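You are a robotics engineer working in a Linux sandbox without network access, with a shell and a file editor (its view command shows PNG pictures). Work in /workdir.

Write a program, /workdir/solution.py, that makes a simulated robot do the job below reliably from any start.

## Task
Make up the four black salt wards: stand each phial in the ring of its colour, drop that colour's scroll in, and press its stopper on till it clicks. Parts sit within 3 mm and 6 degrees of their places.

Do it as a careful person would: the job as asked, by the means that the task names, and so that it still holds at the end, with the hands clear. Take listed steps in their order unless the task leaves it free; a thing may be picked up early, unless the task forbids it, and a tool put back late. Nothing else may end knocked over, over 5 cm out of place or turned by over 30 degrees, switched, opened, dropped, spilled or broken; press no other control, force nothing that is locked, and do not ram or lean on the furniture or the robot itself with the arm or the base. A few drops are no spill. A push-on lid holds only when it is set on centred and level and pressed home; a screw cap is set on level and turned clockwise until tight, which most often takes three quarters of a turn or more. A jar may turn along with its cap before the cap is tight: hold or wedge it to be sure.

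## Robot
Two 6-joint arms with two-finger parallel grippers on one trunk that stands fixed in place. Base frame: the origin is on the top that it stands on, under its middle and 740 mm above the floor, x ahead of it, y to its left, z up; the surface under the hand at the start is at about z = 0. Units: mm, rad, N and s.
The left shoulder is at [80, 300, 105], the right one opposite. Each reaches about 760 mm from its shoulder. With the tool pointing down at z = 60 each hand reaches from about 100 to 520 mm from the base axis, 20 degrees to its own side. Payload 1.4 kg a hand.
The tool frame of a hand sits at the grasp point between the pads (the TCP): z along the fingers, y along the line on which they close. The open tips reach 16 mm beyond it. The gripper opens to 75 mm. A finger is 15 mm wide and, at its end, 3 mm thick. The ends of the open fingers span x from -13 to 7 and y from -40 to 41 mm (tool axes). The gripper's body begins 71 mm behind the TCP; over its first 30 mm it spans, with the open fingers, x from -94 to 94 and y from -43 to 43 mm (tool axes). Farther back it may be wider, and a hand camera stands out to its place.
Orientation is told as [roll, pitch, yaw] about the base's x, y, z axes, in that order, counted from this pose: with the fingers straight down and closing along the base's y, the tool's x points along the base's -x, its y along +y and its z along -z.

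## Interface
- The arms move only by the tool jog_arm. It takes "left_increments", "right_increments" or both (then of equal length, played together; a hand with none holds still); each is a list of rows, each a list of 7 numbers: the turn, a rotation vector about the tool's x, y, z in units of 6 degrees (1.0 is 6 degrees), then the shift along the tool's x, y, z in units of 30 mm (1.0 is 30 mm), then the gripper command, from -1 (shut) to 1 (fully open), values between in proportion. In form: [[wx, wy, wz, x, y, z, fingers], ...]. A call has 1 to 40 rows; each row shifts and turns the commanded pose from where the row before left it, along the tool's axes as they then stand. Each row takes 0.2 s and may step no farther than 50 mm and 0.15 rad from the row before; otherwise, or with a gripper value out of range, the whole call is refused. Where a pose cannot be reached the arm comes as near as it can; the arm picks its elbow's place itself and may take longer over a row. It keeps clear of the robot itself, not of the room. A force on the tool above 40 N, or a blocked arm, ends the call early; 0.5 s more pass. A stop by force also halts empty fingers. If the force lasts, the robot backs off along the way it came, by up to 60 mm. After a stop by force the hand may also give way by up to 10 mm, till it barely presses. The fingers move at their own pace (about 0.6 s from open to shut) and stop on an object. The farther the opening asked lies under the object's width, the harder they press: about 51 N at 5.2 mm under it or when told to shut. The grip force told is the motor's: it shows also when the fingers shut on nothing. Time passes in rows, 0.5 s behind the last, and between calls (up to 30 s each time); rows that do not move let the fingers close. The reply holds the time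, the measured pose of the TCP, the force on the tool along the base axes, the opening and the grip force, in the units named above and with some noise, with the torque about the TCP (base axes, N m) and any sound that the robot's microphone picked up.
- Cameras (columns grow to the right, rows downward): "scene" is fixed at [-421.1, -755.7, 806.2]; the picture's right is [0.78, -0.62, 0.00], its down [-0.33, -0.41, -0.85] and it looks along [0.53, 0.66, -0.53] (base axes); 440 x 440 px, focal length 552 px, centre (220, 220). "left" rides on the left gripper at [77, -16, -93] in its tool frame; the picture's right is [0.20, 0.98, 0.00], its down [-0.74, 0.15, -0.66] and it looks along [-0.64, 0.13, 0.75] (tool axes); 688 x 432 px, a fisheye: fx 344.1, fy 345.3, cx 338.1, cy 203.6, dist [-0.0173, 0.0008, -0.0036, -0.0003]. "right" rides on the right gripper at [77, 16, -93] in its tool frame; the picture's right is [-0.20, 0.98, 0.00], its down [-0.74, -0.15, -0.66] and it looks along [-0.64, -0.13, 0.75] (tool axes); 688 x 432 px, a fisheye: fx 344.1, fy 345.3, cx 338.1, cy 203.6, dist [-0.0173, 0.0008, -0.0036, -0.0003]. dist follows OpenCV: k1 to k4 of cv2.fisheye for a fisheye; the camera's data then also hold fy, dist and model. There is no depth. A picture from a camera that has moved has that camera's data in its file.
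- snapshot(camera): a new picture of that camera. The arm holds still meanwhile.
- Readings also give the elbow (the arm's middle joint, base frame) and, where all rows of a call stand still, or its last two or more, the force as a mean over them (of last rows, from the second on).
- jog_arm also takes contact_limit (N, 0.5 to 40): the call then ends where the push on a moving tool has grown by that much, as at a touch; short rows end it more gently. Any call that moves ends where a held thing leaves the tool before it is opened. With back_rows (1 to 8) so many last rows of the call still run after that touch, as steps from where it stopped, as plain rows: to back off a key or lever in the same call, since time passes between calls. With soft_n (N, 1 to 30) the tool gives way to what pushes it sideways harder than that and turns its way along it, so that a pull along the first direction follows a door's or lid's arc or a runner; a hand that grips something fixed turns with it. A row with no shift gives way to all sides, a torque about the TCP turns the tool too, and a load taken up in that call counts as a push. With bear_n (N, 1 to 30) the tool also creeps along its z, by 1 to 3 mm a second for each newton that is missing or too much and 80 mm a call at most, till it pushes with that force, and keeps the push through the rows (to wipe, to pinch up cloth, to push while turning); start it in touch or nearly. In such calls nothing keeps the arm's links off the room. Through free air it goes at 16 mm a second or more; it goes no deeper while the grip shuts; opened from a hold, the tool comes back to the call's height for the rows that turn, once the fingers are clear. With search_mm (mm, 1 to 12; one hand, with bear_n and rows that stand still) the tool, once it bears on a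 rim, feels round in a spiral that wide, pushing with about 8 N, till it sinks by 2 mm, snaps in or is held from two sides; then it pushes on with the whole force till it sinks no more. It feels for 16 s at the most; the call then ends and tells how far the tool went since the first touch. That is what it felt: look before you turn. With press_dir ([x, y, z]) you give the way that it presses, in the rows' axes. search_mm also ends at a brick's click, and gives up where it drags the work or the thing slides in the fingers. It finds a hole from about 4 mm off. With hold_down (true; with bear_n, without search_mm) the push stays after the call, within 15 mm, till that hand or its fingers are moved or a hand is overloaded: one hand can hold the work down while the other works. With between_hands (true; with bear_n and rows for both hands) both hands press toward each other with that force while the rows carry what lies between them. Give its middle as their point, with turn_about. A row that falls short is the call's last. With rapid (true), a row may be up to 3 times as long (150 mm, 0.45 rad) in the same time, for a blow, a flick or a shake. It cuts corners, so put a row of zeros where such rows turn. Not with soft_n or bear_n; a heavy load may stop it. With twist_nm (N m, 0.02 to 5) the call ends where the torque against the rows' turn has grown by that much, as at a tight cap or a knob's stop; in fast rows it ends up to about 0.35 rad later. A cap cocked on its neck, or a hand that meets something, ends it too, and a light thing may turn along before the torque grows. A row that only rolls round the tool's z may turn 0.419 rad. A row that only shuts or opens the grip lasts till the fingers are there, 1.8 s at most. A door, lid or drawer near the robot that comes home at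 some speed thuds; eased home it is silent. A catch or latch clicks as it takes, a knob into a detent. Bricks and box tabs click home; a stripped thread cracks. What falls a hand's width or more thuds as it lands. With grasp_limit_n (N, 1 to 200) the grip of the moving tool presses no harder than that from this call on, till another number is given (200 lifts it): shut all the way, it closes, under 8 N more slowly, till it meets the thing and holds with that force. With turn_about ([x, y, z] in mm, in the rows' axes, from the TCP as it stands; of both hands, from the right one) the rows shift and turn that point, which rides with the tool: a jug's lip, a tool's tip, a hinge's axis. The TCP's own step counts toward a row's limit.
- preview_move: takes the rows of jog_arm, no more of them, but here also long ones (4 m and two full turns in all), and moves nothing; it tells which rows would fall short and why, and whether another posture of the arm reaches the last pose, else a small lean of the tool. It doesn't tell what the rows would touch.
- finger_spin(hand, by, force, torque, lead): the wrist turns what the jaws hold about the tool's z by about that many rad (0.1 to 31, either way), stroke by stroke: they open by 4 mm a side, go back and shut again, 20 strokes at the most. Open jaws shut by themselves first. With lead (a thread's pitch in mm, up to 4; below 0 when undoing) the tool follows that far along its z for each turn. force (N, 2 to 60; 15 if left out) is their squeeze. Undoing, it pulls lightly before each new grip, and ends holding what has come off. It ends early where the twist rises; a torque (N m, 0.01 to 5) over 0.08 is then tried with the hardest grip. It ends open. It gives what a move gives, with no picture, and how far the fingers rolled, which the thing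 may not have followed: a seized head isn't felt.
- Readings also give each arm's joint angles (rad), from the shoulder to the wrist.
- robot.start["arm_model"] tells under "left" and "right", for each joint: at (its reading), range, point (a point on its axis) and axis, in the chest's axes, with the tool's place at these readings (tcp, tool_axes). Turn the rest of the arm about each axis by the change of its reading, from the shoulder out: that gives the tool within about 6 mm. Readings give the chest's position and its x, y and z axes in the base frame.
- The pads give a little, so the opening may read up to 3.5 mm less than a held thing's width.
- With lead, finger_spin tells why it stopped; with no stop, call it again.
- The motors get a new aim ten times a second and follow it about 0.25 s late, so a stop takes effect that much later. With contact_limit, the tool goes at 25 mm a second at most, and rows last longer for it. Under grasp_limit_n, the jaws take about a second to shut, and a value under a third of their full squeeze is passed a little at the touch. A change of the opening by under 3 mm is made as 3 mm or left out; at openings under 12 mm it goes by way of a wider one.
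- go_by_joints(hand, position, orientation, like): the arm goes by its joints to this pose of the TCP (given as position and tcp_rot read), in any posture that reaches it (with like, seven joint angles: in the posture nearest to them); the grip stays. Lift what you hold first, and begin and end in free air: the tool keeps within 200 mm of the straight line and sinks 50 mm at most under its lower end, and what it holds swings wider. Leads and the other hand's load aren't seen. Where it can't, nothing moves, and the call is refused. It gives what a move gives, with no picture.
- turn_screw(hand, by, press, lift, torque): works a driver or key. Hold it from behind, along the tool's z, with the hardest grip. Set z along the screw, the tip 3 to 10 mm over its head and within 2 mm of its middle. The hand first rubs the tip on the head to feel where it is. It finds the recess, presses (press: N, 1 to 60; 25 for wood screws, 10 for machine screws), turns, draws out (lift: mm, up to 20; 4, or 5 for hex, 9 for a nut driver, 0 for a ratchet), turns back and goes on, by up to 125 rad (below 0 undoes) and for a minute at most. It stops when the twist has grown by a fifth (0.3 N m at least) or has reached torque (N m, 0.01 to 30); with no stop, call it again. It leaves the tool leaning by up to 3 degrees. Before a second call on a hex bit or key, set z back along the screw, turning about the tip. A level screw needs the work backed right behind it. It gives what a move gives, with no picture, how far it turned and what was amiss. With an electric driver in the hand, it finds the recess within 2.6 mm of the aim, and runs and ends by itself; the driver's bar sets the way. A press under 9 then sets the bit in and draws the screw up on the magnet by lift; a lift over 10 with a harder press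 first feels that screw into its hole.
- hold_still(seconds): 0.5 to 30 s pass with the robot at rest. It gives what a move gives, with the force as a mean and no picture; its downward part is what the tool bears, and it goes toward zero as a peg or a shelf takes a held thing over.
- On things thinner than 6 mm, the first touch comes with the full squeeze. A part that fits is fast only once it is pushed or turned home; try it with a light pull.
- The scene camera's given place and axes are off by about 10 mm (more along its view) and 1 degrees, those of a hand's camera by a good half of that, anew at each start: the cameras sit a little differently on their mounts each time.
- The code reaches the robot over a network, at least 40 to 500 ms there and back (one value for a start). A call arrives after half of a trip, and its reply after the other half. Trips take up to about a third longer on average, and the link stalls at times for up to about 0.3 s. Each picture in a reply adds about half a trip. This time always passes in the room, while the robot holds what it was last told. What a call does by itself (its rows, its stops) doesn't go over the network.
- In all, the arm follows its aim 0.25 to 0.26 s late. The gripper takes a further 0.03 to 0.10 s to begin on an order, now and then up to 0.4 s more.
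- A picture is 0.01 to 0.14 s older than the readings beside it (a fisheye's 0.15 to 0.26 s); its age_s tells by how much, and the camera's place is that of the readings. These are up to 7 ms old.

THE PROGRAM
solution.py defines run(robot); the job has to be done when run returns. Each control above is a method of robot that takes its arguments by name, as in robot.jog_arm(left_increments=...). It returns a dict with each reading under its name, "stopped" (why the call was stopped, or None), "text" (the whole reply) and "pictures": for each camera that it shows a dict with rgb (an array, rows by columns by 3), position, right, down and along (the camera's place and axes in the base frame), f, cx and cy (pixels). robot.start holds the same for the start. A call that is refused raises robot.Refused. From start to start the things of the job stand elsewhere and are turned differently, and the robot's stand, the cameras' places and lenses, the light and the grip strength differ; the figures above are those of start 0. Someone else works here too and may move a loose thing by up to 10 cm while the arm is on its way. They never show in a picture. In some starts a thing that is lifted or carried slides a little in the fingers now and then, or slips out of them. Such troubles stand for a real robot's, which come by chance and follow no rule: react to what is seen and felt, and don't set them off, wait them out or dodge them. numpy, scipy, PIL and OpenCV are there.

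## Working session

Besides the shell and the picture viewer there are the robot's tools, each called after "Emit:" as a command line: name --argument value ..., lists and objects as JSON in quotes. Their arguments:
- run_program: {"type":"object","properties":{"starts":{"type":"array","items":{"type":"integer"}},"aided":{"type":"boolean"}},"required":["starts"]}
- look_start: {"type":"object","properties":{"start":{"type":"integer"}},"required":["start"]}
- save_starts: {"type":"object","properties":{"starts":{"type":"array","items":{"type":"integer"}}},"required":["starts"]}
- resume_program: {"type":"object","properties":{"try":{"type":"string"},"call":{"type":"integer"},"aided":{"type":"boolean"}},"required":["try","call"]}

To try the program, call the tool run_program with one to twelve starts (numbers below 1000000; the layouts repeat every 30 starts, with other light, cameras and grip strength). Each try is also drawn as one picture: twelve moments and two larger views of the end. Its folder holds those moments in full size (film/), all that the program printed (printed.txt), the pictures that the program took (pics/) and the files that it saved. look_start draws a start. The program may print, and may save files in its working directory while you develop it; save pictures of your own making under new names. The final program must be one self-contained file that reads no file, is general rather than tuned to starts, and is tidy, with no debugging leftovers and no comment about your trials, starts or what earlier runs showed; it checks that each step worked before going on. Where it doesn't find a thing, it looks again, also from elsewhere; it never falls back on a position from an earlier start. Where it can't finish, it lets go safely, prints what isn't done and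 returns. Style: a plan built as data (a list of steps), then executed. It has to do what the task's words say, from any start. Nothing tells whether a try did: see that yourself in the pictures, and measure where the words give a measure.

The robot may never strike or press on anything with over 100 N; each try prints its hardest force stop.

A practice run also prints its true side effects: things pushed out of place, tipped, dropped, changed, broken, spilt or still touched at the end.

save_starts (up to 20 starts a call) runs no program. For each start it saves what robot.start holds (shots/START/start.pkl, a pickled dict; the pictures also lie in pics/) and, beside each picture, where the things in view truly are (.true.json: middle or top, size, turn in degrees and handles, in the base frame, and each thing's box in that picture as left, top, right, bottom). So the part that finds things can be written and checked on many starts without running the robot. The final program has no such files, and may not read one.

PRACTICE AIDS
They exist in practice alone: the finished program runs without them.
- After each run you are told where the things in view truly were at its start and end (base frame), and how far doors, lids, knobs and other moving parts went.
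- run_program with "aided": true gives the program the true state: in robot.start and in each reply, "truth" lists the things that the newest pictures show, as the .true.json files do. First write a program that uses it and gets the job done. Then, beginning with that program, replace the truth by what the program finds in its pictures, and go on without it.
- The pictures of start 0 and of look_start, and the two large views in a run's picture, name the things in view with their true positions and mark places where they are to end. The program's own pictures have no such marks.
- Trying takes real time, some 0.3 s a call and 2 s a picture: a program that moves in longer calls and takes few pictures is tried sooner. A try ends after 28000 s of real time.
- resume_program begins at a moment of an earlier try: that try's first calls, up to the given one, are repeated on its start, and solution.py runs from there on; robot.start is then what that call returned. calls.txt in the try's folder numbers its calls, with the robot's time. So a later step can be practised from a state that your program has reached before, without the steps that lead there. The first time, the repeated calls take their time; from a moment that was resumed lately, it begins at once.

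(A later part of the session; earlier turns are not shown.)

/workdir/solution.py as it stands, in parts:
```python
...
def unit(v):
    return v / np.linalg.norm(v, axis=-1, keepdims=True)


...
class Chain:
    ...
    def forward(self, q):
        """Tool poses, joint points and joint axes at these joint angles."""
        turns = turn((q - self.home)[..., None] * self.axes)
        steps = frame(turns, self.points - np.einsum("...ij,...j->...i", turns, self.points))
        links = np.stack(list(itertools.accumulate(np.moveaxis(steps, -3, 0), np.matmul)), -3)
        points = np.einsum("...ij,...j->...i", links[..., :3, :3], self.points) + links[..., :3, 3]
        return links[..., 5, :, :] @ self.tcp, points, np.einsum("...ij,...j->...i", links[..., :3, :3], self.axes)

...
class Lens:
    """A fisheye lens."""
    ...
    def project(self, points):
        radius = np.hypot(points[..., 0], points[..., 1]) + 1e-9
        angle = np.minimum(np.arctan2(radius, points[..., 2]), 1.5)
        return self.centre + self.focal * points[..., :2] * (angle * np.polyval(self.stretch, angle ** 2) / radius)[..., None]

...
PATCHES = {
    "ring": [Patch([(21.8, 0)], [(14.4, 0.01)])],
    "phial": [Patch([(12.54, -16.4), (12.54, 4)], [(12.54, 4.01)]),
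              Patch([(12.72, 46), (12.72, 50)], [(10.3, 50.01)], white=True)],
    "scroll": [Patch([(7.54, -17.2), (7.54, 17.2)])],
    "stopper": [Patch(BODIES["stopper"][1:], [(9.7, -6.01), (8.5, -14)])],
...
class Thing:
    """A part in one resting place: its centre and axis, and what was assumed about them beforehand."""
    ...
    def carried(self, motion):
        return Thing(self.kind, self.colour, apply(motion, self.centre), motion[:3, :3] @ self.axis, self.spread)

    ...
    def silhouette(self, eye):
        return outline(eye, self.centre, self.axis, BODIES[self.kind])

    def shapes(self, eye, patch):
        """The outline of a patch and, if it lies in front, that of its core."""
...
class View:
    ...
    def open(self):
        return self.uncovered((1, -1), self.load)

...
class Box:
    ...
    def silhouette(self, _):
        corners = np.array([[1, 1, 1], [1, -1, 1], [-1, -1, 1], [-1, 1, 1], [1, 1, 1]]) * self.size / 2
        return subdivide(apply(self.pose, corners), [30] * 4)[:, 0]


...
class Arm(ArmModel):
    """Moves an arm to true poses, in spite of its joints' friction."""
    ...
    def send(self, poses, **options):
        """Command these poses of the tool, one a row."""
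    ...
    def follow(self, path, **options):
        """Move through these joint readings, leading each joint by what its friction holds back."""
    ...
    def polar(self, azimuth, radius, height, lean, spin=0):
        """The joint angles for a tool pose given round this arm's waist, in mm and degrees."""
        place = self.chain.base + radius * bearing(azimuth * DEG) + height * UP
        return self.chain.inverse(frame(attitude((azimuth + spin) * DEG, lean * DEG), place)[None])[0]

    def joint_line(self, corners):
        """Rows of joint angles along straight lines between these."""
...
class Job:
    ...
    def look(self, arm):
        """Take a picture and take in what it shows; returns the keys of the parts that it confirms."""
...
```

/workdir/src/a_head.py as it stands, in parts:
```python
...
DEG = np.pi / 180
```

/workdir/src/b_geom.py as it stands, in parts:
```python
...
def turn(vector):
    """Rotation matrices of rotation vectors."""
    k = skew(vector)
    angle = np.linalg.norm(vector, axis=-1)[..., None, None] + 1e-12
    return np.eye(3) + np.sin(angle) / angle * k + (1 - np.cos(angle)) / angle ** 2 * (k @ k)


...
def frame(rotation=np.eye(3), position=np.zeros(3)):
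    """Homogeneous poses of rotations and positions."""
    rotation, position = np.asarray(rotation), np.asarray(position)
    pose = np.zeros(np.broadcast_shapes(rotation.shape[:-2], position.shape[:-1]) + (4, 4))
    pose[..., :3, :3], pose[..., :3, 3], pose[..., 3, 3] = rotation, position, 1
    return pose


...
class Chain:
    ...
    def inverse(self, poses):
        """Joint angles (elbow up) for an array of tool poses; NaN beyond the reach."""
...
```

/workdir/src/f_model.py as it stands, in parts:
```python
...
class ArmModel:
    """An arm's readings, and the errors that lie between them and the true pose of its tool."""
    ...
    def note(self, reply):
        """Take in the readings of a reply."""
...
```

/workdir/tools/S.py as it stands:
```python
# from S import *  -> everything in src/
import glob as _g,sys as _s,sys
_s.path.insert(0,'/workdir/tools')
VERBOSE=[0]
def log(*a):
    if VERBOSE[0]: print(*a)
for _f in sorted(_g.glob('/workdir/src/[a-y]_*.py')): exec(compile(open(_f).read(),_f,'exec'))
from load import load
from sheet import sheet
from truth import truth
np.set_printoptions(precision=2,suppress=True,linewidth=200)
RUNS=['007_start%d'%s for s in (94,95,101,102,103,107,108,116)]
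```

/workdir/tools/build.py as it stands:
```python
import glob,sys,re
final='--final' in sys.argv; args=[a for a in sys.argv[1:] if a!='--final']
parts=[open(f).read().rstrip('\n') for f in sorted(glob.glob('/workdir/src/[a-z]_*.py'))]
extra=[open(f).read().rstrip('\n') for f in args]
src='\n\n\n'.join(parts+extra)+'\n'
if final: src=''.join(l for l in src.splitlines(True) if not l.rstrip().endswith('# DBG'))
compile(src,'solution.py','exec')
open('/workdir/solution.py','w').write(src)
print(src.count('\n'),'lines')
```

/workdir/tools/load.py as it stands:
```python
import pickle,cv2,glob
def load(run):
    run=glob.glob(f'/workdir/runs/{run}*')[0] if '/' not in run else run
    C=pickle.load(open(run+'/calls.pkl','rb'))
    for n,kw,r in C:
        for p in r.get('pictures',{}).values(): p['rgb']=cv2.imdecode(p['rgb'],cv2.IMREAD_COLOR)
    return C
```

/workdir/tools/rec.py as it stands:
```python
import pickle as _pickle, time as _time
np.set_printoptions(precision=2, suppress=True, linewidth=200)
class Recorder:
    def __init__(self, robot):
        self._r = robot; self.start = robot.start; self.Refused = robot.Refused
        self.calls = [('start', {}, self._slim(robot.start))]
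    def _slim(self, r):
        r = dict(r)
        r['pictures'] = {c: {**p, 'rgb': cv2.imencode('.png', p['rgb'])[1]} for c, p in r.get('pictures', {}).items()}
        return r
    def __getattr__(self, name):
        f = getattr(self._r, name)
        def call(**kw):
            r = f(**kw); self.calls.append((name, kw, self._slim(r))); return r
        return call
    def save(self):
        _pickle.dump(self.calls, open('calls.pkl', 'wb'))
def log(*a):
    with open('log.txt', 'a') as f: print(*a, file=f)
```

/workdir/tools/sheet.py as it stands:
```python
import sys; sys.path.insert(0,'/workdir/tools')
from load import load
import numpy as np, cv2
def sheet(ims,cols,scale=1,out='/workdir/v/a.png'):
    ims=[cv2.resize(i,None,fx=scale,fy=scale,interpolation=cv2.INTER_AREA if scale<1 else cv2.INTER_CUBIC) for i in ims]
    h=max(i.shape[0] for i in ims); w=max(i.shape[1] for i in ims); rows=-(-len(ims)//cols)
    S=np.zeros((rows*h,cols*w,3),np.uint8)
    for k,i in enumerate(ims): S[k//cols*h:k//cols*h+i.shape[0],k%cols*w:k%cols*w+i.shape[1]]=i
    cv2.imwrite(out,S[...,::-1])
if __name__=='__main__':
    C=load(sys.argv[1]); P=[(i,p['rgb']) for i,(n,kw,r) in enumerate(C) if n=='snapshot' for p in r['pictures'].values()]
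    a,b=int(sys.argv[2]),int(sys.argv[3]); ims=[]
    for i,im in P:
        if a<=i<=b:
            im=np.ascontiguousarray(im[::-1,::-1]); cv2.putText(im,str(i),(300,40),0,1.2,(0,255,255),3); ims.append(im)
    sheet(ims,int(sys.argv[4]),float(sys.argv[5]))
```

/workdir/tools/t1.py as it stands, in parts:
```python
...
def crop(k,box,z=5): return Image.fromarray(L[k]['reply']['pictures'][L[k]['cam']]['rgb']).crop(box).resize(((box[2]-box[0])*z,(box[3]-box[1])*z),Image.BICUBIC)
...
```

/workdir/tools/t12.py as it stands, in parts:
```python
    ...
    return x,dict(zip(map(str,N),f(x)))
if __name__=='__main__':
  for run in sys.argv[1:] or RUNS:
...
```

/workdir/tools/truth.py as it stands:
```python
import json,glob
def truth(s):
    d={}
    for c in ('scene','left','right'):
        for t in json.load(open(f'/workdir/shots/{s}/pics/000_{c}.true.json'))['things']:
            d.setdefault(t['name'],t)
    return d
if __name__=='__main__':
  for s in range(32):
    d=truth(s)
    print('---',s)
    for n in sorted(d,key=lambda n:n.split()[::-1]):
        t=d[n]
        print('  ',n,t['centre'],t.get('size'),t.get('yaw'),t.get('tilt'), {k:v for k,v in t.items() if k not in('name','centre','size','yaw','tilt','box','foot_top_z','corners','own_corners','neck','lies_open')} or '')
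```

View /workdir/runs/009_start20/film.png

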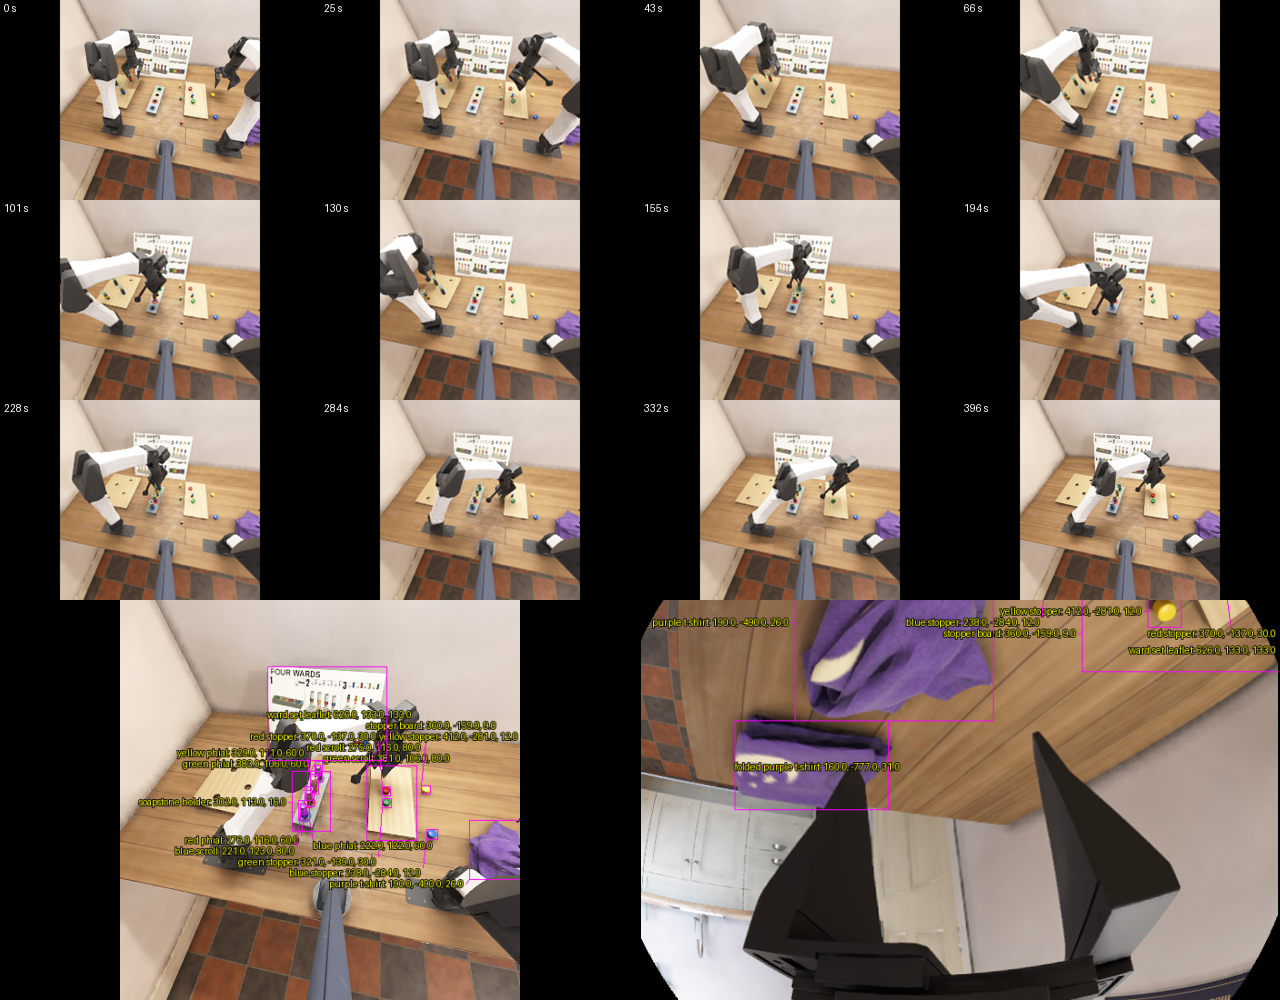

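```bash
cd /workdir && grep -v "found" runs/009_start3/log.txt | cut -c1-260 | head -70; echo; grep -v "found\|miss\|view" runs/009_start2/log.txt | cut -c1-200 | sed -n 3,75p
```

```text
fingers True [ 1.6  0.7 -2.4]
fingers True [ 4.  -4.3 -8.3]
stand red 49
   hop red phial left lean 20 cost 0.0 direct 0.0 to [397.9  29.1  55.7   0.    0.    1. ]
   route room 42.7 rows 13
   view 23 rph:2 gph:1 [ 0.01 -0.03 -0.02  0.03 -0.06  0.05]
   grasp shift [ 0.2  0.1 -0. ] at [457.  343.6  86. ]
      miss [0.6 0.3 1. ] [-0.05  0.21 -0.08 -0.25  0.25 -0.04]
      miss [0.4 0.5 0.1] [ 0.04  0.13  0.05 -0.29  0.3  -0.18]
   gripped 23.8 26.2 [-0.3  0.8 -2.3]
   load False 0.95 [ 0.39 -0.05 -0.04  0.01  0.01 -0.  ] 0.9 raw [ 0.4 -0.1 -0.1] [ 0.01  0.01 -0.  ]
   view 24 gph:0 [ 0.03  0.    0.    0.01 -0.04  0.02]
   route room 35.2 rows 16
   load False 0.8 [-0.12  0.06  0.27 -0.    0.    0.  ] 0.4 raw [-0.1  0.1  0.3] [-0.  0.  0.]
   view 25 rst:3 rri:4 bri:3 bst:3 yst:2 gst:2 gsc:4 bsc:6 [ 0.06  0.04 -0.03 -0.15  0.06  0.01]
   line up [ 3.2 -3.1 43.8] lean 19 [397.74  29.36  55.75   0.01   0.     1.  ]
      miss [-2.3  3.1 -4. ] [-0.09  0.04 -0.8   0.08  0.07  0.15]
      miss [ 0.4 -0.4  0.7] [-0.08 -0.07 -0.49 -0.08  0.1   0.14]
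      miss [ 0.7 -0.6  0.6] [-0.07 -0.16 -0.24 -0.15  0.12  0.24]
      miss [-2.2 -1.  -1.9] [-0.21 -0.01 -0.8   0.25  0.28 -0.14]
      miss [ 0.7  2.5 -0.7] [ 0.01  0.19 -0.8   0.38  0.2   0.18]
      miss [-0.3 -0.1  2.2] [-0.01  0.11 -0.17 -0.23  0.09  0.02]
   load False 0.53 [-0.12  0.18  0.05 -0.08  0.01  0.03] 4.9 raw [-0.3  0.2  0.5] [-0.09  0.02  0.04]
   view 26 rst:3 rri:1 bri:2 bst:4 yst:2 gst:2 gsc:4 bsc:2 ysc:6 [-0.05 -0.   -0.03 -0.05  0.09  0.01]
   line up [-2.9  3.3 36.4] lean 24 [397.46  29.33  55.82   0.01   0.     1.  ]
      miss [-2.3  2.1 -3.5] [-0.08  0.01 -0.7  -0.24 -0.09 -0.08]
      miss [ 1.1 -1.1  1.4] [-0.12  0.01 -0.45 -0.21 -0.17 -0.12]
      miss [ 1.1 -1.3  1. ] [ 0.06  0.02 -0.31 -0.05  0.34  0.16]
      miss [-0.9  0.7 -1. ] [ 0.02  0.05 -0.53 -0.04  0.14 -0.29]
      miss [-0.9  0.  -0.3] [-0.03  0.   -0.52 -0.19  0.22 -0.14]
      miss [ 1.3 -0.8  1. ] [-0.05  0.05 -0.42 -0.02  0.12  0.03]
   down 18 [ 1.1 -1.2 25.7] [-0.13  0.51  0.62 -0.8   0.01  0.12] [-1.4, 0.7, 6.6]
   down 8 [ 0.8 -1.1 24.5] [-0.04  0.8   0.8  -0.8   0.12  0.29] [-1.8, 3.1, 9.0]
   down 3 [ 0.9 -1.1 24.2] [-0.11  0.8   0.8  -0.8   0.04  0.1 ] [-2.5, 2.9, 12.4]
   down 0 [ 1.1 -1.  24.1] [-0.19  0.8   0.8  -0.8  -0.03  0.31] [-2.5, 3.7, 13.8]
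   down -3 [ 1.1 -1.7 24. ] [-0.16  0.8   0.8  -0.8  -0.05  0.11] [-2.1, 4.1, 15.4]
   view 27 rst:1 rri:1 bri:1 bst:3 yst:2 gst:2 gsc:5 bsc:3 ysc:3 [ 0.02  0.02  0.01 -0.07 -0.02  0.04]
   stands False [397.46  29.33  55.82   0.     0.     1.  ] [396.93  29.15  79.79  -0.03   0.03   1.  ]
stand green 79
   hop green phial left lean 20 cost 0.0 direct 0.0 to [289.   34.2  55.7   0.    0.    1. ]
   route room 31.2 rows 18
   view 28 gph:1 [-0.02 -0.02 -0.    0.04  0.01 -0.  ]
   grasp shift [ 0.1  0.1 -0.1] at [391.7 432.5  85.5]
      miss [-0.2 -0.5  1.6] [ 0.12  0.01  0.08 -0.36  0.03 -0.02]
      miss [-0.2  0.7  0.2] [ 0.24  0.05  0.06 -0.32  0.17  0.13]
      miss [ 0.6 -1.2 -0.3] [ 0.02 -0.    0.05 -0.28  0.03 -0.16]
      miss [ 0.3 -0.6 -0.3] [-0.03 -0.09  0.1  -0.34  0.3   0.31]
      miss [-0.4  1.1 -1.1] [ 0.2  -0.16 -0.12 -0.05  0.31  0.16]
      miss [-0.   0.5  0. ] [ 0.27  0.04 -0.33  0.28  0.3   0.22]
   gripped 24.0 26.0 [-0.6 -0.5  0.7]
   load False 0.95 [ 0.75 -0.07 -0.3   0.    0.   -0.  ] 0.8 raw [ 0.8 -0.1 -0.3] [ 0.  0. -0.]
   view 29  [0. 0. 0. 0. 0. 0.]
   route room 37.2 rows 19
   load False 0.55 [-0.39  0.29  0.44 -0.07  0.02  0.03] 5.0 raw [-0.6  0.4  0.9] [-0.09  0.03  0.03]
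   view 30 rri:2 gri:5 bri:2 bst:2 rsc:2 ysc:3 [ 0.06 -0.   -0.01  0.02 -0.07  0.03]
   line up [-4.   2.  41.3] lean 24 [288.94  34.21  55.74   0.01   0.01   1.  ]
      miss [0.7 0.7 0.3] [ 0.05 -0.11 -0.16 -0.32  0.33  0.  ]
      miss [0.7 1.1 0.2] [ 0.07  0.05 -0.24 -0.32  0.1   0.07]
      miss [-1.1 -0.3 -0.8] [-0.07 -0.17 -0.12 -0.52  0.04 -0.24]
      miss [-0.  -0.7 -0.4] [-0.12 -0.33 -0.07 -0.44  0.08 -0.25]
      miss [-0.4  1.5  0.5] [-0.04  0.02 -0.35 -0.44  0.05 -0.14]
      miss [-1.3 -0.  -0.1] [ 0.01  0.24 -0.58 -0.36  0.39 -0.1 ]
   load False 0.57 [-0.24  0.08  0.6  -0.02  0.01  0.01] 1.7 raw [-0.4  0.1  0.9] [-0.03  0.01  0.01]
   view 31 gri:5 bri:2 bst:3 rsc:3 ysc:3 [ 0.03 -0.01 -0.    0.02 -0.04  0.06]
   line up [-1.9  0.4 33.3] lean 26 [288.9   34.25  55.8    0.01   0.01   1.  ]
      miss [ 1.1 -0.9  0.7] [-0.05 -0.46  0.39 -0.8   0.23 -0.04]
      miss [-0.5  0.5  0.2] [-0.06 -0.15  0.1  -0.69  0.14 -0.21]
      miss [-0.2  0.9 -0.1] [-0.02  0.25 -0.32 -0.39  0.23  0.11]
      miss [ 0.   0.8 -1.6] [ 0.07 -0.08 -0.24 -0.52  0.24 -0.06]
      miss [ 1.  -0.5 -0.2] [-0.11 -0.37 -0.03 -0.54 -0.1   0.18]

stand red 49
   hop red phial left lean 20 cost 0.0 direct 0.0 to [320.4 145.6  55.9   0.    0.    1. ]
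   route room 42.5 rows 12
   grasp shift [ 0.5  0.1 -0. ] at [446.  355.   85.8]
   gripped 24.2 29.1 [ 0.2 -0.  -0.1]
   load False 0.81 [-0.42 -0.11 -0.16  0.02 -0.   -0.01] 1.1 raw [-0.4 -0.1 -0.2] [ 0.02 -0.   -0.01]
   route room 15.8 rows 12
   load False 0.65 [ 0.01  0.01  0.1  -0.01  0.    0.  ] 0.6 raw [0.  0.  0.1] [-0.01  0.    0.  ]
   line up [-0.8 -0.9 40.7] lean 19 [320.68 145.66  55.97   0.     0.     1.  ]
   load False 0.55 [ 0.63 -0.08 -0.87 -0.08  0.02  0.03] 5.2 raw [ 0.6 -0.1 -0.7] [-0.09  0.03  0.04]
   line up [-4.2  2.3 35.1] lean 24 [320.77 145.6   55.98   0.     0.     1.  ]
   down 18 [-0.9  0.1 25. ] [ 0.03 -0.18  0.8  -0.8   0.13 -0.1 ] [-1.2, 0.9, 7.3]
   down 8 [ 0.5 -0.6 23.6] [ 0.04  0.8   0.8  -0.8   0.16 -0.03] [-3.7, 2.0, 14.3]
   down 3 [ 8.9 -7.1 23.7] [ 0.03  0.8   0.8  -0.8   0.35 -0.55] [-3.6, 3.4, 14.8]
   down 0 [12.5 -9.1 24. ] [ 0.16  0.8   0.8  -0.8   0.74 -0.55] [-5.5, 2.3, 17.6]
   down -3 [ 18.8 -13.8  23.9] [ 0.04  0.8   0.8   0.1   0.8  -0.14] [-3.7, 1.5, 17.3]
   stands False [320.77 145.6   55.98   0.     0.     1.  ] [335.49 134.53  79.63  -0.08   0.06   1.  ]
stand green 72
   hop green phial left lean 20 cost 0.0 direct 0.0 to [235.9  79.4  55.9   0.    0.    1. ]
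   route room 21.1 rows 16
   grasp shift [ 0.1 -0.  -0. ] at [383.5 445.9  85.5]
   gripped 24.2 26.7 [1.9 1.6 1.5]
   load False 0.82 [-0.04 -0.25 -0.46  0.01  0.   -0.  ] 1.0 raw [-0.  -0.3 -0.5] [ 0.01  0.01 -0.  ]
   route room 15.0 rows 24
   load False 0.71 [ 0.03  0.   -0.11 -0.    0.    0.  ] 0.2 raw [ 0.   0.  -0.1] [-0.  0.  0.]
   line up [ 0.8  1.7 41.6] lean 21 [236.    79.36  55.96   0.     0.01   1.  ]
   load False 0.73 [-0.08  0.02  0.12 -0.   -0.    0.  ] 0.1 raw [-0.1  0.   0.1] [-0. -0.  0.]
   line up [-0.5  1.2 34.6] lean 21 [236.02  79.34  55.99   0.     0.01   1.  ]
   down 18 [-0.5  0.1 16.1] [ 0.15 -0.57 -0.09 -0.14  0.04  0.05] [0.2, 1.0, -1.8]
   down 8 [0.7 0.3 9. ] [ 0.23 -0.62  0.17 -0.39  0.01  0.2 ] [0.4, -0.1, -0.5]
   down 3 [-0.5 -0.7  3.8] [ 0.07 -0.49  0.28 -0.48 -0.16 -0.11] [-0.6, 0.3, 2.2]
   down 0 [-0.1 -0.4  3.2] [ 0.11  0.    0.61 -0.8  -0.07 -0.12] [-1.1, -0.5, 6.6]
   down -3 [ 0.6 -1.   2.7] [ 0.2   0.72  0.8  -0.8   0.12 -0.08] [-1.2, 1.2, 9.0]
   stands True [236.08  79.06  59.24   0.     0.     1.  ] [236.41  78.82  58.71  -0.     0.02   1.  ]
stand blue 107
   hop blue phial left lean 20 cost 0.1 direct 0.1 to [363.6 178.9  56.1   0.    0.    1. ]
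   route room 18.5 rows 15
   grasp shift [ 0.1  0.1 -0.1] at [314.8 359.   85.5]
   gripped 23.8 26.7 [-0.1  0.3 -0.2]
   load False 0.76 [-0.   -0.08 -0.5   0.01 -0.   -0.  ] 1.0 raw [ 0.  -0.1 -0.5] [ 0.01 -0.01 -0.01]
   route room 16.7 rows 11
   load False 0.74 [-0.08  0.01  0.22 -0.    0.    0.  ] 0.3 raw [-0.1  0.   0.2] [-0.  0.  0.]
   renew blue scroll 9.3
   line up [ 1.6  1.8 41.6] lean 18 [363.81 178.84  56.24   0.02  -0.     1.  ]
   load False 0.67 [-0.08  0.04  0.13 -0.    0.    0.  ] 0.2 raw [-0.1  0.   0.1] [-0.  0.  0.]
   line up [ 0.2 -0.3 33.9] lean 19 [363.54 178.81  56.27   0.01  -0.     1.  ]
   down 18 [ 0.2  0.3 20.1] [ 0.09 -0.28  0.09 -0.31  0.03  0.22] [0.3, 0.2, 0.2]
   down 8 [0.1 0.1 8.4] [ 0.12  0.02 -0.06 -0.2  -0.04  0.13] [0.5, -0.1, -0.4]
   down 3 [ 0.4 -0.9  4.2] [ 0.04 -0.16  0.41 -0.54  0.03  0.11] [-0.7, 0.7, 0.5]
   down 0 [ 0.6 -0.3  3.5] [-0.02  0.21  0.78 -0.8   0.02  0.18] [0.5, 0.3, 2.4]
   down -3 [ 0.4 -0.3  2.5] [ 0.02  0.8   0.8  -0.8   0.04  0.13] [-0.5, 0.4, 8.4]
   stands False [363.54 178.81  56.27   0.     0.     1.  ] [363.46 178.8   58.81   0.     0.     1.  ]
stand yellow 134
   hop yellow phial left lean 20 cost 0.4 direct 0.4 to [278.7 112.7  56.1   0.    0.    1. ]
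   route room 17.5 rows 15
   grasp shift [ 0.  0. -0.] at [252.2 450.   85.3]
   gripped 23.9 28.7 [ 0.4 -0.7 -1.2]
   load False 0.78 [-0.48  0.1  -0.14  0.01 -0.01 -0.  ] 1.1 raw [-0.5  0.1 -0.2] [ 0.01 -0.01 -0.  ]
   route room 21.1 rows 18
   load False 0.61 [-0.34  0.09  0.38  0.03 -0.01 -0.01] 2.1 raw [-0.3  0.1  0.3] [ 0.03 -0.02 -0.01]
   line up [ 2.3  2.1 38.5] lean 17 [278.68 112.64  56.05   0.01   0.     1.  ]
   load False 0.72 [ 0.31  0.02 -0.39 -0.03  0.01  0.01] 1.6 raw [ 0.3  0.  -0.4] [-0.03  0.01  0.01]
   renew blue scroll 21.7
   line up [-1.4 -0.6 34.3] lean 19 [278.78 112.61  56.1    0.     0.     1.  ]
   down 18 [-0.2 -1.4 25. ] [ 0.09  0.34  0.8  -0.8   0.25  0.37] [0.1, -0.7, 6.7]
   down 8 [ 5.4 -1.2 23.3] [ 0.19  0.8   0.8  -0.8  -0.46  0.44] [-0.8, 0.1, 13.1]
   down 3 [ 4.9 -2.  22.8] [ 0.25  0.8   0.8  -0.8  -0.8   0.59] [-1.5, 3.2, 18.1]
   down 0 [ 5.5 -2.2 22.8] [ 0.28  0.8   0.8  -0.8  -0.8   0.74] [-1.6, 2.3, 18.9]
   down -3 [ 6.7 -2.  21.6] [ 0.29  0.8   0.8  -0.8  -0.8   0.8 ] [-1.9, 3.3, 20.5]
   stands False [278.78 112.61  56.1    0.     0.     1.  ] [283.12 111.98  77.62  -0.04   0.03   1.  ]
drop red 169
   hop red scroll left lean 20 cost 0.0 direct 0.0 to [320.8 145.6 109.2   0.    0.    1. ]
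   route room 22.1 rows 18
```

```bash
cd /workdir && cat > tools/post.py <<'EOF'
# post.py RUN : replay a run's own solution.py on its recorded replies; dump per-look state to RUN/looks.pkl
import sys,pickle,glob,os,numpy as np
sys.path.insert(0,'/workdir/tools')
from load import load
run=glob.glob(f'/workdir/runs/{sys.argv[1]}')[0]; C=load(run)
src=open(sys.argv[2] if len(sys.argv)>2 else '/workdir/solution.py').read(); G={}; exec(compile(src,'sol','exec'),G)
class End(BaseException): pass
class Fake:
    start=C[0][2]; i=0; Refused=KeyError
    def __getattr__(s,name):
        def f(**kw):
            s.i+=1
            if s.i>=len(C) or C[s.i][0]!=name: raise End
            return C[s.i][2]
        return f
F=Fake(); G['log']=lambda *a:None
class Rec(G['Recorder']):
    def _slim(s,r): return None
    def save(s): pass
G['Recorder']=Rec; L=[]; look=G['Job'].look
def spy(s,arm,*a):
    before=arm.load
    try: return look(s,arm,*a)
    finally:
        v=s.world.views[-1]; d=lambda t:t and (t.kind,t.colour,t.state.copy())
        L.append(dict(call=F.i,view=len(s.world.views)-1,hand=arm.hand,pose=v.pose,mount=arm.mount,width=arm.width,before=d(before),load=d(arm.load),things=[d(t) for t in s.world.things.values()]))
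G['Job'].look=spy
try: G['run'](F)
except End: print('ended at',F.i,len(C))
pickle.dump(L,open(run+'/looks.pkl','wb'))
EOF
cat > tools/ov.py <<'EOF'
# ov.py RUN view[,view..] [cols] [scale] [crop x0,y0,x1,y1] : pictures with the estimates drawn in
from S import *
import pickle,glob
def ov(run,views,k=1.0,crop=None,draw=True):
    run=glob.glob(f'/workdir/runs/{run}')[0]; C=load(run); L=pickle.load(open(run+'/looks.pkl','rb')); ims=[]
    for l in L:
        if l['view'] not in views: continue
        p=C[l['call']][2]['pictures'][l['hand']]; lens=Lens(p); im=cv2.resize(p['rgb'],None,fx=k,fy=k,interpolation=cv2.INTER_CUBIC); P=l['pose']; tool=P@np.linalg.inv(l['mount'])
        mk=lambda d:Thing(d[0],d[1],d[2][:3],d[2][3:])
        items=[(mk(d),(0,255,255)) for d in l['things']]+[(mk(l[n]).carried(tool),c) for n,c in(('before',(0,255,0)),('load',(255,0,255))) if l[n]]
        for t,c in items if draw else ():
            if unit(t.centre-P[:3,3])@P[:3,2]<.4: continue
            for s in [s for pa in PATCHES[t.kind] for s in t.shapes(P[:3,3],pa)]+([t.silhouette(P[:3,3])] if c[0] and t.kind=='phial' else []):
                cv2.polylines(im,[np.int32(((lens.project((s-P[:3,3])@P[:3,:3])+.5)*k-.5)*16)],True,c,1,cv2.LINE_AA,4)
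        im=im[::-1,::-1]
        if crop: im=im[int(crop[1]*k):int(crop[3]*k),int(crop[0]*k):int(crop[2]*k)]
        im=np.ascontiguousarray(im); cv2.putText(im,str(l['view']),(5,25),0,.8,(255,255,255),2); ims.append(im)
    return ims
if __name__=='__main__':
    a=sys.argv; sheet(ov(a[1],eval(a[2]+','),float(a[4]) if len(a)>4 else 1,eval(a[5]) if len(a)>5 else None,len(a)<7),int(a[3]) if len(a)>3 else 2)
EOF
cd tools; export OMP_NUM_THREADS=1; (python3 post.py 009_start3 & python3 post.py 009_start20; wait); python3 ov.py 009_start3 24,25,26,30 4 1.7 230,150,470,432
```

```text
(no output)
```

View /workdir/v/a.png

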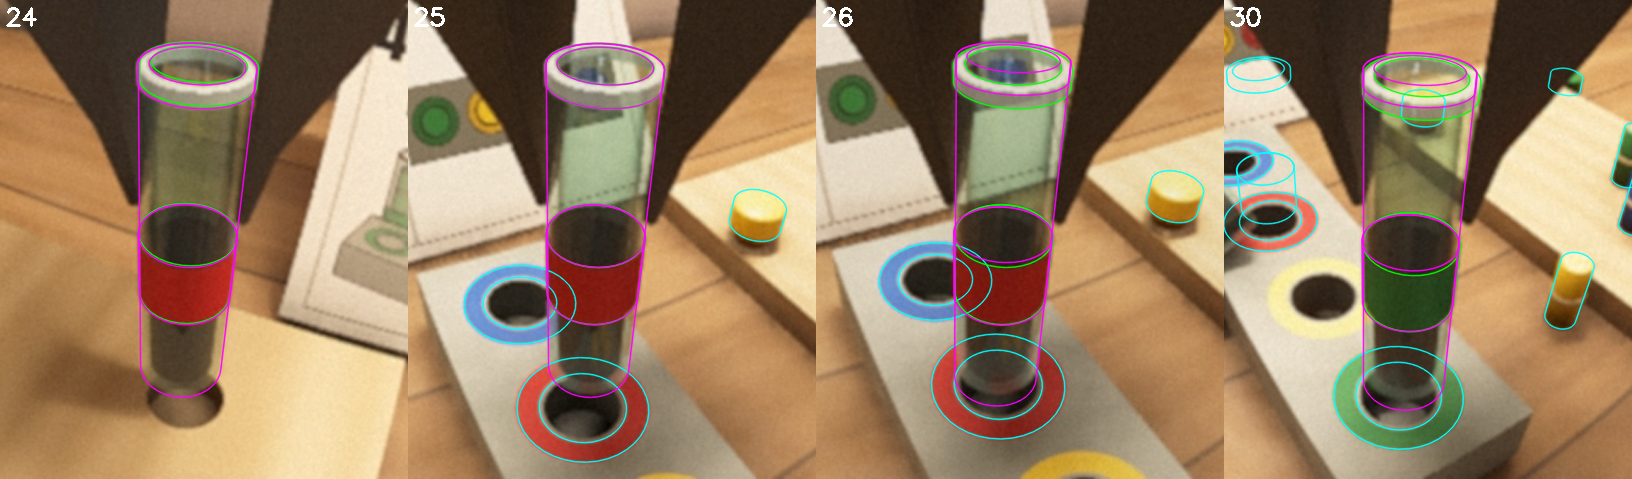

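```bash
cd /workdir && cat > tools/jd.py <<'EOF'
from S import *
def series(run,hand):
    C=load(run); a=ArmModel(hand,C[0][2]); cmd=a.reading; out=[]
    for i,(n,kw,r) in enumerate(C[1:],1):
        if n=='snapshot': continue
        rows=kw.get(hand+'_increments'); a.note(r)
        for w in rows or []: cmd=cmd@frame(turn(np.array(w[:3])*6*DEG),np.array(w[3:6])*30)
        if r['stopped'] and rows: cmd=a.reading
        out.append((i,len(rows or []),r['t'],a.chain.inverse(cmd[None])[0]/DEG,a.q/DEG,kw))
    return out
if __name__=='__main__':
    o=series(sys.argv[1],sys.argv[2])
    for p,c in zip(o,o[1:]):
        if int(sys.argv[3])<=c[0]<=int(sys.argv[4]): print(c[0],c[1],'%.1f'%(c[2]-p[2]),' | '.join('%6.2f %6.2f %5.2f'%(c[3][j]-p[3][j],c[4][j]-p[4][j],c[3][j]-c[4][j]) for j in range(6)))
EOF
cd tools; echo "dcmd dread lag"; python3 jd.py 009_start3 left 49 73;  python3 jd.py 009_start3 left 79 104
```

```text
dcmd dread lag
49 14 24.2  -4.64  -4.40 -0.33 |  49.51  48.78  0.61 | -18.77 -17.64 -0.62 | -24.93 -24.20 -0.37 |   3.77   3.14  0.47 |   5.03   4.45  0.38
51 4 1.6  -0.56  -0.63 -0.27 |   2.14   2.14  0.61 |   3.93   3.06  0.25 |  -6.36  -6.28 -0.45 |   0.23   0.20  0.50 |  -0.69  -0.02 -0.29
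52 4 1.4  -0.06  -0.16 -0.17 |   1.80   1.88  0.53 |   2.11   1.97  0.38 |  -3.79  -3.75 -0.49 |  -0.01  -0.06  0.55 |  -0.28  -0.14 -0.43
53 1 1.6   0.00  -0.02 -0.15 |  -0.00  -0.08  0.61 |   0.00   0.64 -0.26 |   0.00  -0.56  0.07 |   0.00   0.07  0.48 |   0.00  -0.13 -0.30
54 6 1.8   0.02   0.03 -0.16 |  -1.36  -0.11 -0.64 |  -8.53  -7.78 -1.00 |   8.80   8.42  0.45 |   0.08   0.22  0.34 |  -0.09  -0.07 -0.32
56 17 4.2  45.47  45.30  0.02 |   9.72   8.41  0.66 | -14.13 -14.42 -0.72 |   4.33   4.71  0.06 |  -4.18  -3.72 -0.13 |  -8.37  -8.74  0.06
58 3 1.5  -0.85  -0.53 -0.30 |  -1.25  -0.22 -0.36 |   3.37   3.18 -0.53 |  -1.68  -1.50 -0.12 |  -0.11  -0.06 -0.18 |   0.93   0.59  0.40
59 2 1.0   0.80   0.35  0.15 |  -0.23  -0.12 -0.47 |  -1.06  -0.77 -0.81 |  -0.19  -0.03 -0.29 |  -0.05  -0.08 -0.15 |  -0.69  -0.18 -0.11
60 2 1.0   0.01   0.01  0.15 |  -0.11  -0.01 -0.56 |   0.97   0.06  0.10 |  -0.16  -0.10 -0.35 |   0.03   0.02 -0.13 |   0.00  -0.10 -0.01
61 2 1.0   0.00   0.14  0.01 |  -0.09  -0.24 -0.41 |   0.25   0.90 -0.55 |  -0.06  -0.46  0.05 |   0.02  -0.15  0.03 |   0.62   0.50  0.11
62 2 1.0  -0.82  -0.60 -0.21 |   1.01   0.01  0.59 |  -1.21  -0.27 -1.49 |   0.86   0.33  0.57 |   0.79   0.37  0.46 |  -0.91  -0.73 -0.06
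63 2 1.0   0.91   0.49  0.21 |   0.20   0.28  0.50 |  -0.00  -1.00 -0.50 |   0.13   0.73 -0.03 |  -0.71  -0.10 -0.16 |   0.85   0.52  0.27
65 3 1.4   0.46   0.53  0.14 |  -6.78  -5.88 -0.39 |  11.86  11.72 -0.36 | -10.85 -10.44 -0.45 |   1.18   0.87  0.16 |  -0.01   0.09  0.17
66 2 1.0  -0.78  -0.30 -0.34 |  -0.09  -0.09 -0.39 |  -1.18  -0.77 -0.78 |  -0.01  -0.05 -0.41 |  -0.80  -0.23 -0.42 |  -0.62  -0.08 -0.37
67 2 1.0  -0.04  -0.23 -0.16 |  -0.00  -0.01 -0.38 |   0.90   0.10  0.02 |   0.03  -0.12 -0.25 |  -0.05  -0.55  0.09 |  -0.02  -0.31 -0.08
68 2 1.0   0.89   0.50  0.24 |   0.01  -0.02 -0.35 |   0.14   0.36 -0.20 |   0.63   0.21  0.16 |   1.10   0.80  0.39 |   0.79   0.74 -0.03
69 2 1.0  -0.04   0.01  0.19 |   0.03   0.08 -0.40 |  -0.88  -0.22 -0.85 |  -0.01   0.15  0.01 |  -0.82  -0.40 -0.03 |  -0.97  -0.62 -0.39
70 2 1.0  -0.05  -0.03  0.17 |  -0.03  -0.08 -0.35 |   0.01  -0.09 -0.75 |  -0.60  -0.37 -0.23 |   0.70   0.29  0.38 |   0.67  -0.01  0.28
71 3 1.1  -0.04   0.04  0.10 |   0.94  -0.32  0.91 |   3.19   1.49  0.95 |  -2.32  -1.44 -1.10 |  -0.71  -0.10 -0.24 |   0.18   0.09  0.37
72 3 1.2  -0.04  -0.13  0.18 |   0.60  -1.40  2.91 |   3.13   2.48  1.60 |  -3.00  -2.16 -1.94 |  -0.03  -0.14 -0.13 |   0.09  -0.08  0.54
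73 4 1.4  -0.03   0.05  0.11 |   0.39  -0.18  3.48 |   1.19   0.37  2.42 |  -1.10  -0.35 -2.69 |   0.65   0.22  0.29 |   0.17   0.36  0.36
79 19 5.0 -60.67 -60.82 -0.07 | -12.94 -12.59 -0.68 |  10.18   9.02  0.41 |   5.24   6.12 -0.46 |   2.65   2.43  0.19 |   5.19   4.95  0.22
81 5 1.8  -0.08  -0.05 -0.10 |   2.91   1.82  0.41 |   4.27   4.26  0.41 |  -6.78  -6.68 -0.56 |  -0.89  -0.48 -0.22 |  -0.86  -0.37 -0.27
82 4 1.4  -0.10  -0.21  0.02 |   2.22   2.18  0.45 |   2.07   2.09  0.39 |  -4.13  -4.16 -0.53 |   0.68   0.04  0.42 |  -0.05  -0.20 -0.12
83 2 1.0   0.83   0.61  0.24 |   0.04   0.09  0.40 |  -0.02  -0.00  0.38 |   0.03  -0.01 -0.48 |   0.04   0.18  0.28 |   0.68   0.47  0.09
84 2 1.1  -0.94  -0.45 -0.24 |  -0.05   0.04  0.31 |  -0.01  -0.06  0.43 |   0.05   0.11 -0.55 |  -0.65  -0.42  0.05 |  -0.82  -0.80  0.07
85 2 1.0  -0.04  -0.27 -0.02 |  -0.96  -0.08 -0.57 |   0.05   0.26  0.21 |  -0.04  -0.33 -0.25 |   0.88   0.36  0.56 |   1.01   0.66  0.42
86 2 0.9   0.94   0.43  0.49 |  -0.03  -0.23 -0.36 |  -0.87  -0.00 -0.65 |   0.73   0.00  0.48 |   0.02   0.03  0.55 |  -0.68  -0.24 -0.02
87 1 1.6   0.00   0.22  0.27 |   0.00  -0.12 -0.24 |   0.00  -0.02 -0.63 |   0.00   0.31  0.17 |   0.00   0.18  0.37 |   0.00  -0.12  0.09
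88 6 1.8   0.27   0.40  0.15 |  -0.77  -0.40 -0.61 |  -8.39  -8.21 -0.81 |   9.33   9.10  0.40 |   0.20   0.29  0.28 |   0.47   0.64 -0.09
90 20 4.8  70.71  70.82  0.03 |  -0.20  -0.11 -0.70 |   0.01  -1.14  0.34 |   0.29   1.32 -0.63 |  -2.33  -2.04 -0.01 |  -1.13  -1.02 -0.19
92 3 1.5   0.90   0.65  0.27 |  -4.81  -4.99 -0.51 |   7.94   8.11  0.17 |  -7.91  -8.01 -0.53 |   2.53   1.94  0.58 |   1.30   0.86  0.25
93 2 1.0   0.24   0.22  0.29 |   1.05   0.10  0.44 |  -0.82  -0.09 -0.56 |   0.57   0.16 -0.12 |   0.09   0.32  0.35 |  -0.59  -0.16 -0.18
94 2 1.0   0.02   0.16  0.15 |   0.16   0.37  0.23 |  -0.08  -0.19 -0.45 |  -0.02   0.18 -0.33 |  -0.83  -0.28 -0.21 |   0.60   0.41  0.02
95 2 1.0  -0.85  -0.37 -0.34 |  -1.08  -0.12 -0.73 |   0.78   0.08  0.26 |  -0.64  -0.32 -0.65 |  -0.05  -0.09 -0.17 |  -0.84  -0.33 -0.49
96 2 0.9  -0.05  -0.13 -0.26 |  -0.16  -0.51 -0.38 |   0.04   0.32 -0.02 |   0.54   0.14 -0.25 |   0.03   0.06 -0.20 |  -0.01  -0.12 -0.38
97 2 1.1   0.79   0.30  0.24 |   1.22   0.21  0.64 |  -0.93  -0.04 -0.91 |  -0.03  -0.11 -0.17 |  -0.01  -0.35  0.14 |   0.65   0.11  0.15
99 2 1.3   0.40   0.47  0.17 |  -2.14  -0.65 -0.86 |   3.39   1.75  0.72 |  -3.25  -2.24 -1.19 |   1.46   1.13  0.48 |   0.11   0.05  0.21
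100 2 1.0  -0.78  -0.33 -0.28 |  -0.69  -1.00 -0.55 |   0.98   1.27  0.43 |  -0.44  -0.72 -0.90 |  -0.76  -0.17 -0.11 |   0.05   0.21  0.04
101 2 1.0  -0.01  -0.05 -0.24 |   1.18  -0.02  0.65 |  -0.96   0.12 -0.65 |   0.58  -0.12 -0.20 |  -0.05  -0.14 -0.01 |  -0.68  -0.50 -0.14
102 2 1.0   0.04  -0.05 -0.15 |   0.40   0.73  0.32 |  -0.42  -0.50 -0.57 |   0.30   0.43 -0.33 |   0.64   0.13  0.50 |   0.85   0.53  0.19
103 2 1.0   0.80   0.54  0.12 |  -1.20  -0.12 -0.77 |   0.75  -0.12  0.30 |  -0.60  -0.19 -0.74 |  -0.04   0.30  0.15 |  -0.71  -0.45 -0.07
104 2 1.0  -0.89  -0.36 -0.41 |  -0.29  -0.61 -0.45 |   0.21   0.37  0.13 |   0.01  -0.37 -0.36 |  -0.88  -0.43 -0.30 |   0.77   0.60  0.11
```

```bash
cd /workdir && cp solution.py runs/sol009.py && cat > exp/e2.py <<'EOF'
def run(robot):
    robot=Recorder(robot); rng=np.random.default_rng(0); out=[]
    try:
        a=Arm(robot,'left'); a.follow(a.joint_line([a.q,a.polar(0,338,170,12)])); q0=a.polar(-40,440,150,20); a.follow(a.joint_line([a.q,q0]))
        F=np.array([0.22,0.4,0.33,0.2,0.25,0.25])*DEG
        def go(qs): a.send(a.chain.forward(np.array(qs))[0])
        def wait(t): a.note(robot.hold_still(seconds=t))
        for name in ('plain','lead','kick','dither1','dither2','ramp','shake'):
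            for k in range(10):
                q=q0+rng.uniform(-.4,.4,6)*DEG; before=a.q; d=np.sign(q-a.q)
                seq={'plain':[0,0],'lead':[1,1],'kick':[3,0,0],'dither1':[4,-3.5,3,-2.5,2,-1.5,1,0],'dither2':[3,3,-2.2,-2.2,1.6,1.6,-1,-1,0],'ramp':[-5,-5,-4,-3,-2,-1,0,0],'shake':[3,-3,3,-3,2,-2,0]}[name]
                if name=='ramp': d=np.array([1,1,1,-1,1,1])
                go([q+s*d*F for s in seq]); r=[a.q]
                wait(.5); r.append(a.q); wait(2); r.append(a.q)
                out.append((name,before,q,d,np.array(r)))
    finally:
        _pickle.dump(out,open('out.pkl','wb'))
EOF
python3 tools/build.py tools/rec.py exp/e2.py
```

```text
1525 lines
```

Emit:
run_program --starts '[3,2]' --aided true

```text
start 3: the program ran to its end; ended at 380 s after 212 calls; force stops 0; side effects: none; picture: runs/010_start3/film.png
truly, at the start (base frame, mm): soapstone holder middle [368.0, 29.0, 16.0], turned -2.0 degrees; green phial middle [392.0, 431.0, 54.0], turned -90.0 degrees; green scroll middle [337.0, -164.0, 36.0], turned 81.0 degrees; yellow phial middle [260.0, 431.0, 54.0], turned -90.0 degrees; yellow scroll middle [296.0, -67.0, 18.0], turned -18.0 degrees; red phial middle [458.0, 341.0, 54.0], turned -90.0 degrees; red scroll middle [226.0, -74.0, 18.0], turned 86.0 degrees; blue phial middle [326.0, 341.0, 54.0], turned -90.0 degrees; blue scroll middle [307.0, -132.0, 36.0], turned -76.0 degrees; green stopper middle [456.0, -249.0, 12.0], turned 2.0 degrees; yellow stopper middle [448.0, -98.0, 30.0], turned -48.0 degrees; red stopper middle [359.0, -284.0, 12.0], turned -49.0 degrees; blue stopper middle [302.0, -224.0, 30.0], turned 25.0 degrees; phial board middle [360.0, 391.0, 9.0], turned -90.0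 degrees; stopper board middle [360.0, -159.0, 9.0], turned -90.0 degrees; ward set leaflet middle [617.0, 116.0, 133.0], turned -90.0 degrees
truly, at the end (base frame, mm): soapstone holder middle [368.0, 29.0, 16.0], turned -2.0 degrees; green phial middle [392.0, 431.0, 54.0], turned -90.0 degrees; green scroll middle [337.0, -164.0, 36.0], turned 81.0 degrees; yellow phial middle [260.0, 431.0, 54.0], turned -90.0 degrees; yellow scroll middle [296.0, -67.0, 18.0], turned -18.0 degrees; red phial middle [458.0, 341.0, 54.0], turned -90.0 degrees; red scroll middle [226.0, -74.0, 18.0], turned 86.0 degrees; blue phial middle [326.0, 341.0, 54.0], turned -90.0 degrees; blue scroll middle [307.0, -132.0, 36.0], turned -76.0 degrees; green stopper middle [456.0, -249.0, 12.0], turned 2.0 degrees; yellow stopper middle [448.0, -98.0, 30.0], turned -48.0 degrees; red stopper middle [359.0, -284.0, 12.0], turned -49.0 degrees; blue stopper middle [302.0, -224.0, 30.0], turned 25.0 degrees; stopper board middle [360.0, -159.0, 9.0], turned -90.0 degrees; ward set leaflet middle [617.0, 116.0, 133.0], turned -90.0 degrees; purple t-shirt middle [190.0, -490.0, 26.0], its own corners (two of the hem, then the upper outer ends) [[102.0, -443.0, 2.0], [218.0, -561.0, 2.0], [237.0, -539.0, 16.0], [168.0, -416.0, 1.0]], the middle of its top edge [297.0, -554.0, 8.0], 20% lying open

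start 2: the program ran to its end; ended at 397 s after 212 calls; force stops 0; side effects: none; picture: runs/010_start2/film.png
truly, at the start (base frame, mm): soapstone holder middle [299.0, 128.0, 16.0], turned 38.0 degrees; green phial middle [385.0, 447.0, 54.0], turned -92.0 degrees; green scroll middle [329.0, -289.0, 18.0], turned 8.0 degrees; yellow phial middle [253.0, 451.0, 54.0], turned -92.0 degrees; yellow scroll middle [446.0, -195.0, 36.0], turned 25.0 degrees; red phial middle [448.0, 355.0, 54.0], turned -92.0 degrees; red scroll middle [191.0, -80.0, 18.0], turned 116.0 degrees; blue phial middle [316.0, 359.0, 54.0], turned -92.0 degrees; blue scroll middle [491.0, -148.0, 36.0], turned 122.0 degrees; green stopper middle [405.0, -54.0, 12.0], turned -106.0 degrees; yellow stopper middle [472.0, -61.0, 12.0], turned 109.0 degrees; red stopper middle [342.0, -69.0, 12.0], turned -136.0 degrees; blue stopper middle [247.0, -165.0, 30.0], turned -54.0 degrees; phial board middle [352.0, 408.0, 9.0], turned -92.0 degrees; stopper board middle [360.0, -159.0, 9.0], turned -90.0 degrees; ward set leaflet middle [627.0, 145.0, 133.0], turned -89.0 degrees
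truly, at the end (base frame, mm): soapstone holder middle [299.0, 128.0, 16.0], turned 38.0 degrees; green phial middle [385.0, 447.0, 54.0], turned -92.0 degrees; green scroll middle [329.0, -289.0, 18.0], turned 8.0 degrees; yellow phial middle [253.0, 451.0, 54.0], turned -92.0 degrees; yellow scroll middle [446.0, -195.0, 36.0], turned 25.0 degrees; red phial middle [448.0, 355.0, 54.0], turned -92.0 degrees; red scroll middle [191.0, -80.0, 18.0], turned 116.0 degrees; blue phial middle [316.0, 359.0, 54.0], turned -92.0 degrees; blue scroll middle [491.0, -148.0, 36.0], turned 122.0 degrees; green stopper middle [405.0, -54.0, 12.0], turned -106.0 degrees; yellow stopper middle [472.0, -61.0, 12.0], turned 109.0 degrees; red stopper middle [342.0, -69.0, 12.0], turned -136.0 degrees; blue stopper middle [247.0, -165.0, 30.0], turned -54.0 degrees; stopper board middle [360.0, -159.0, 9.0], turned -90.0 degrees; ward set leaflet middle [627.0, 145.0, 133.0], turned -89.0 degrees; purple t-shirt middle [190.0, -490.0, 26.0], its own corners (two of the hem, then the upper outer ends) [[102.0, -443.0, 2.0], [218.0, -561.0, 2.0], [237.0, -539.0, 16.0], [168.0, -416.0, 1.0]], the middle of its top edge [297.0, -554.0, 8.0], 20% lying open
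```

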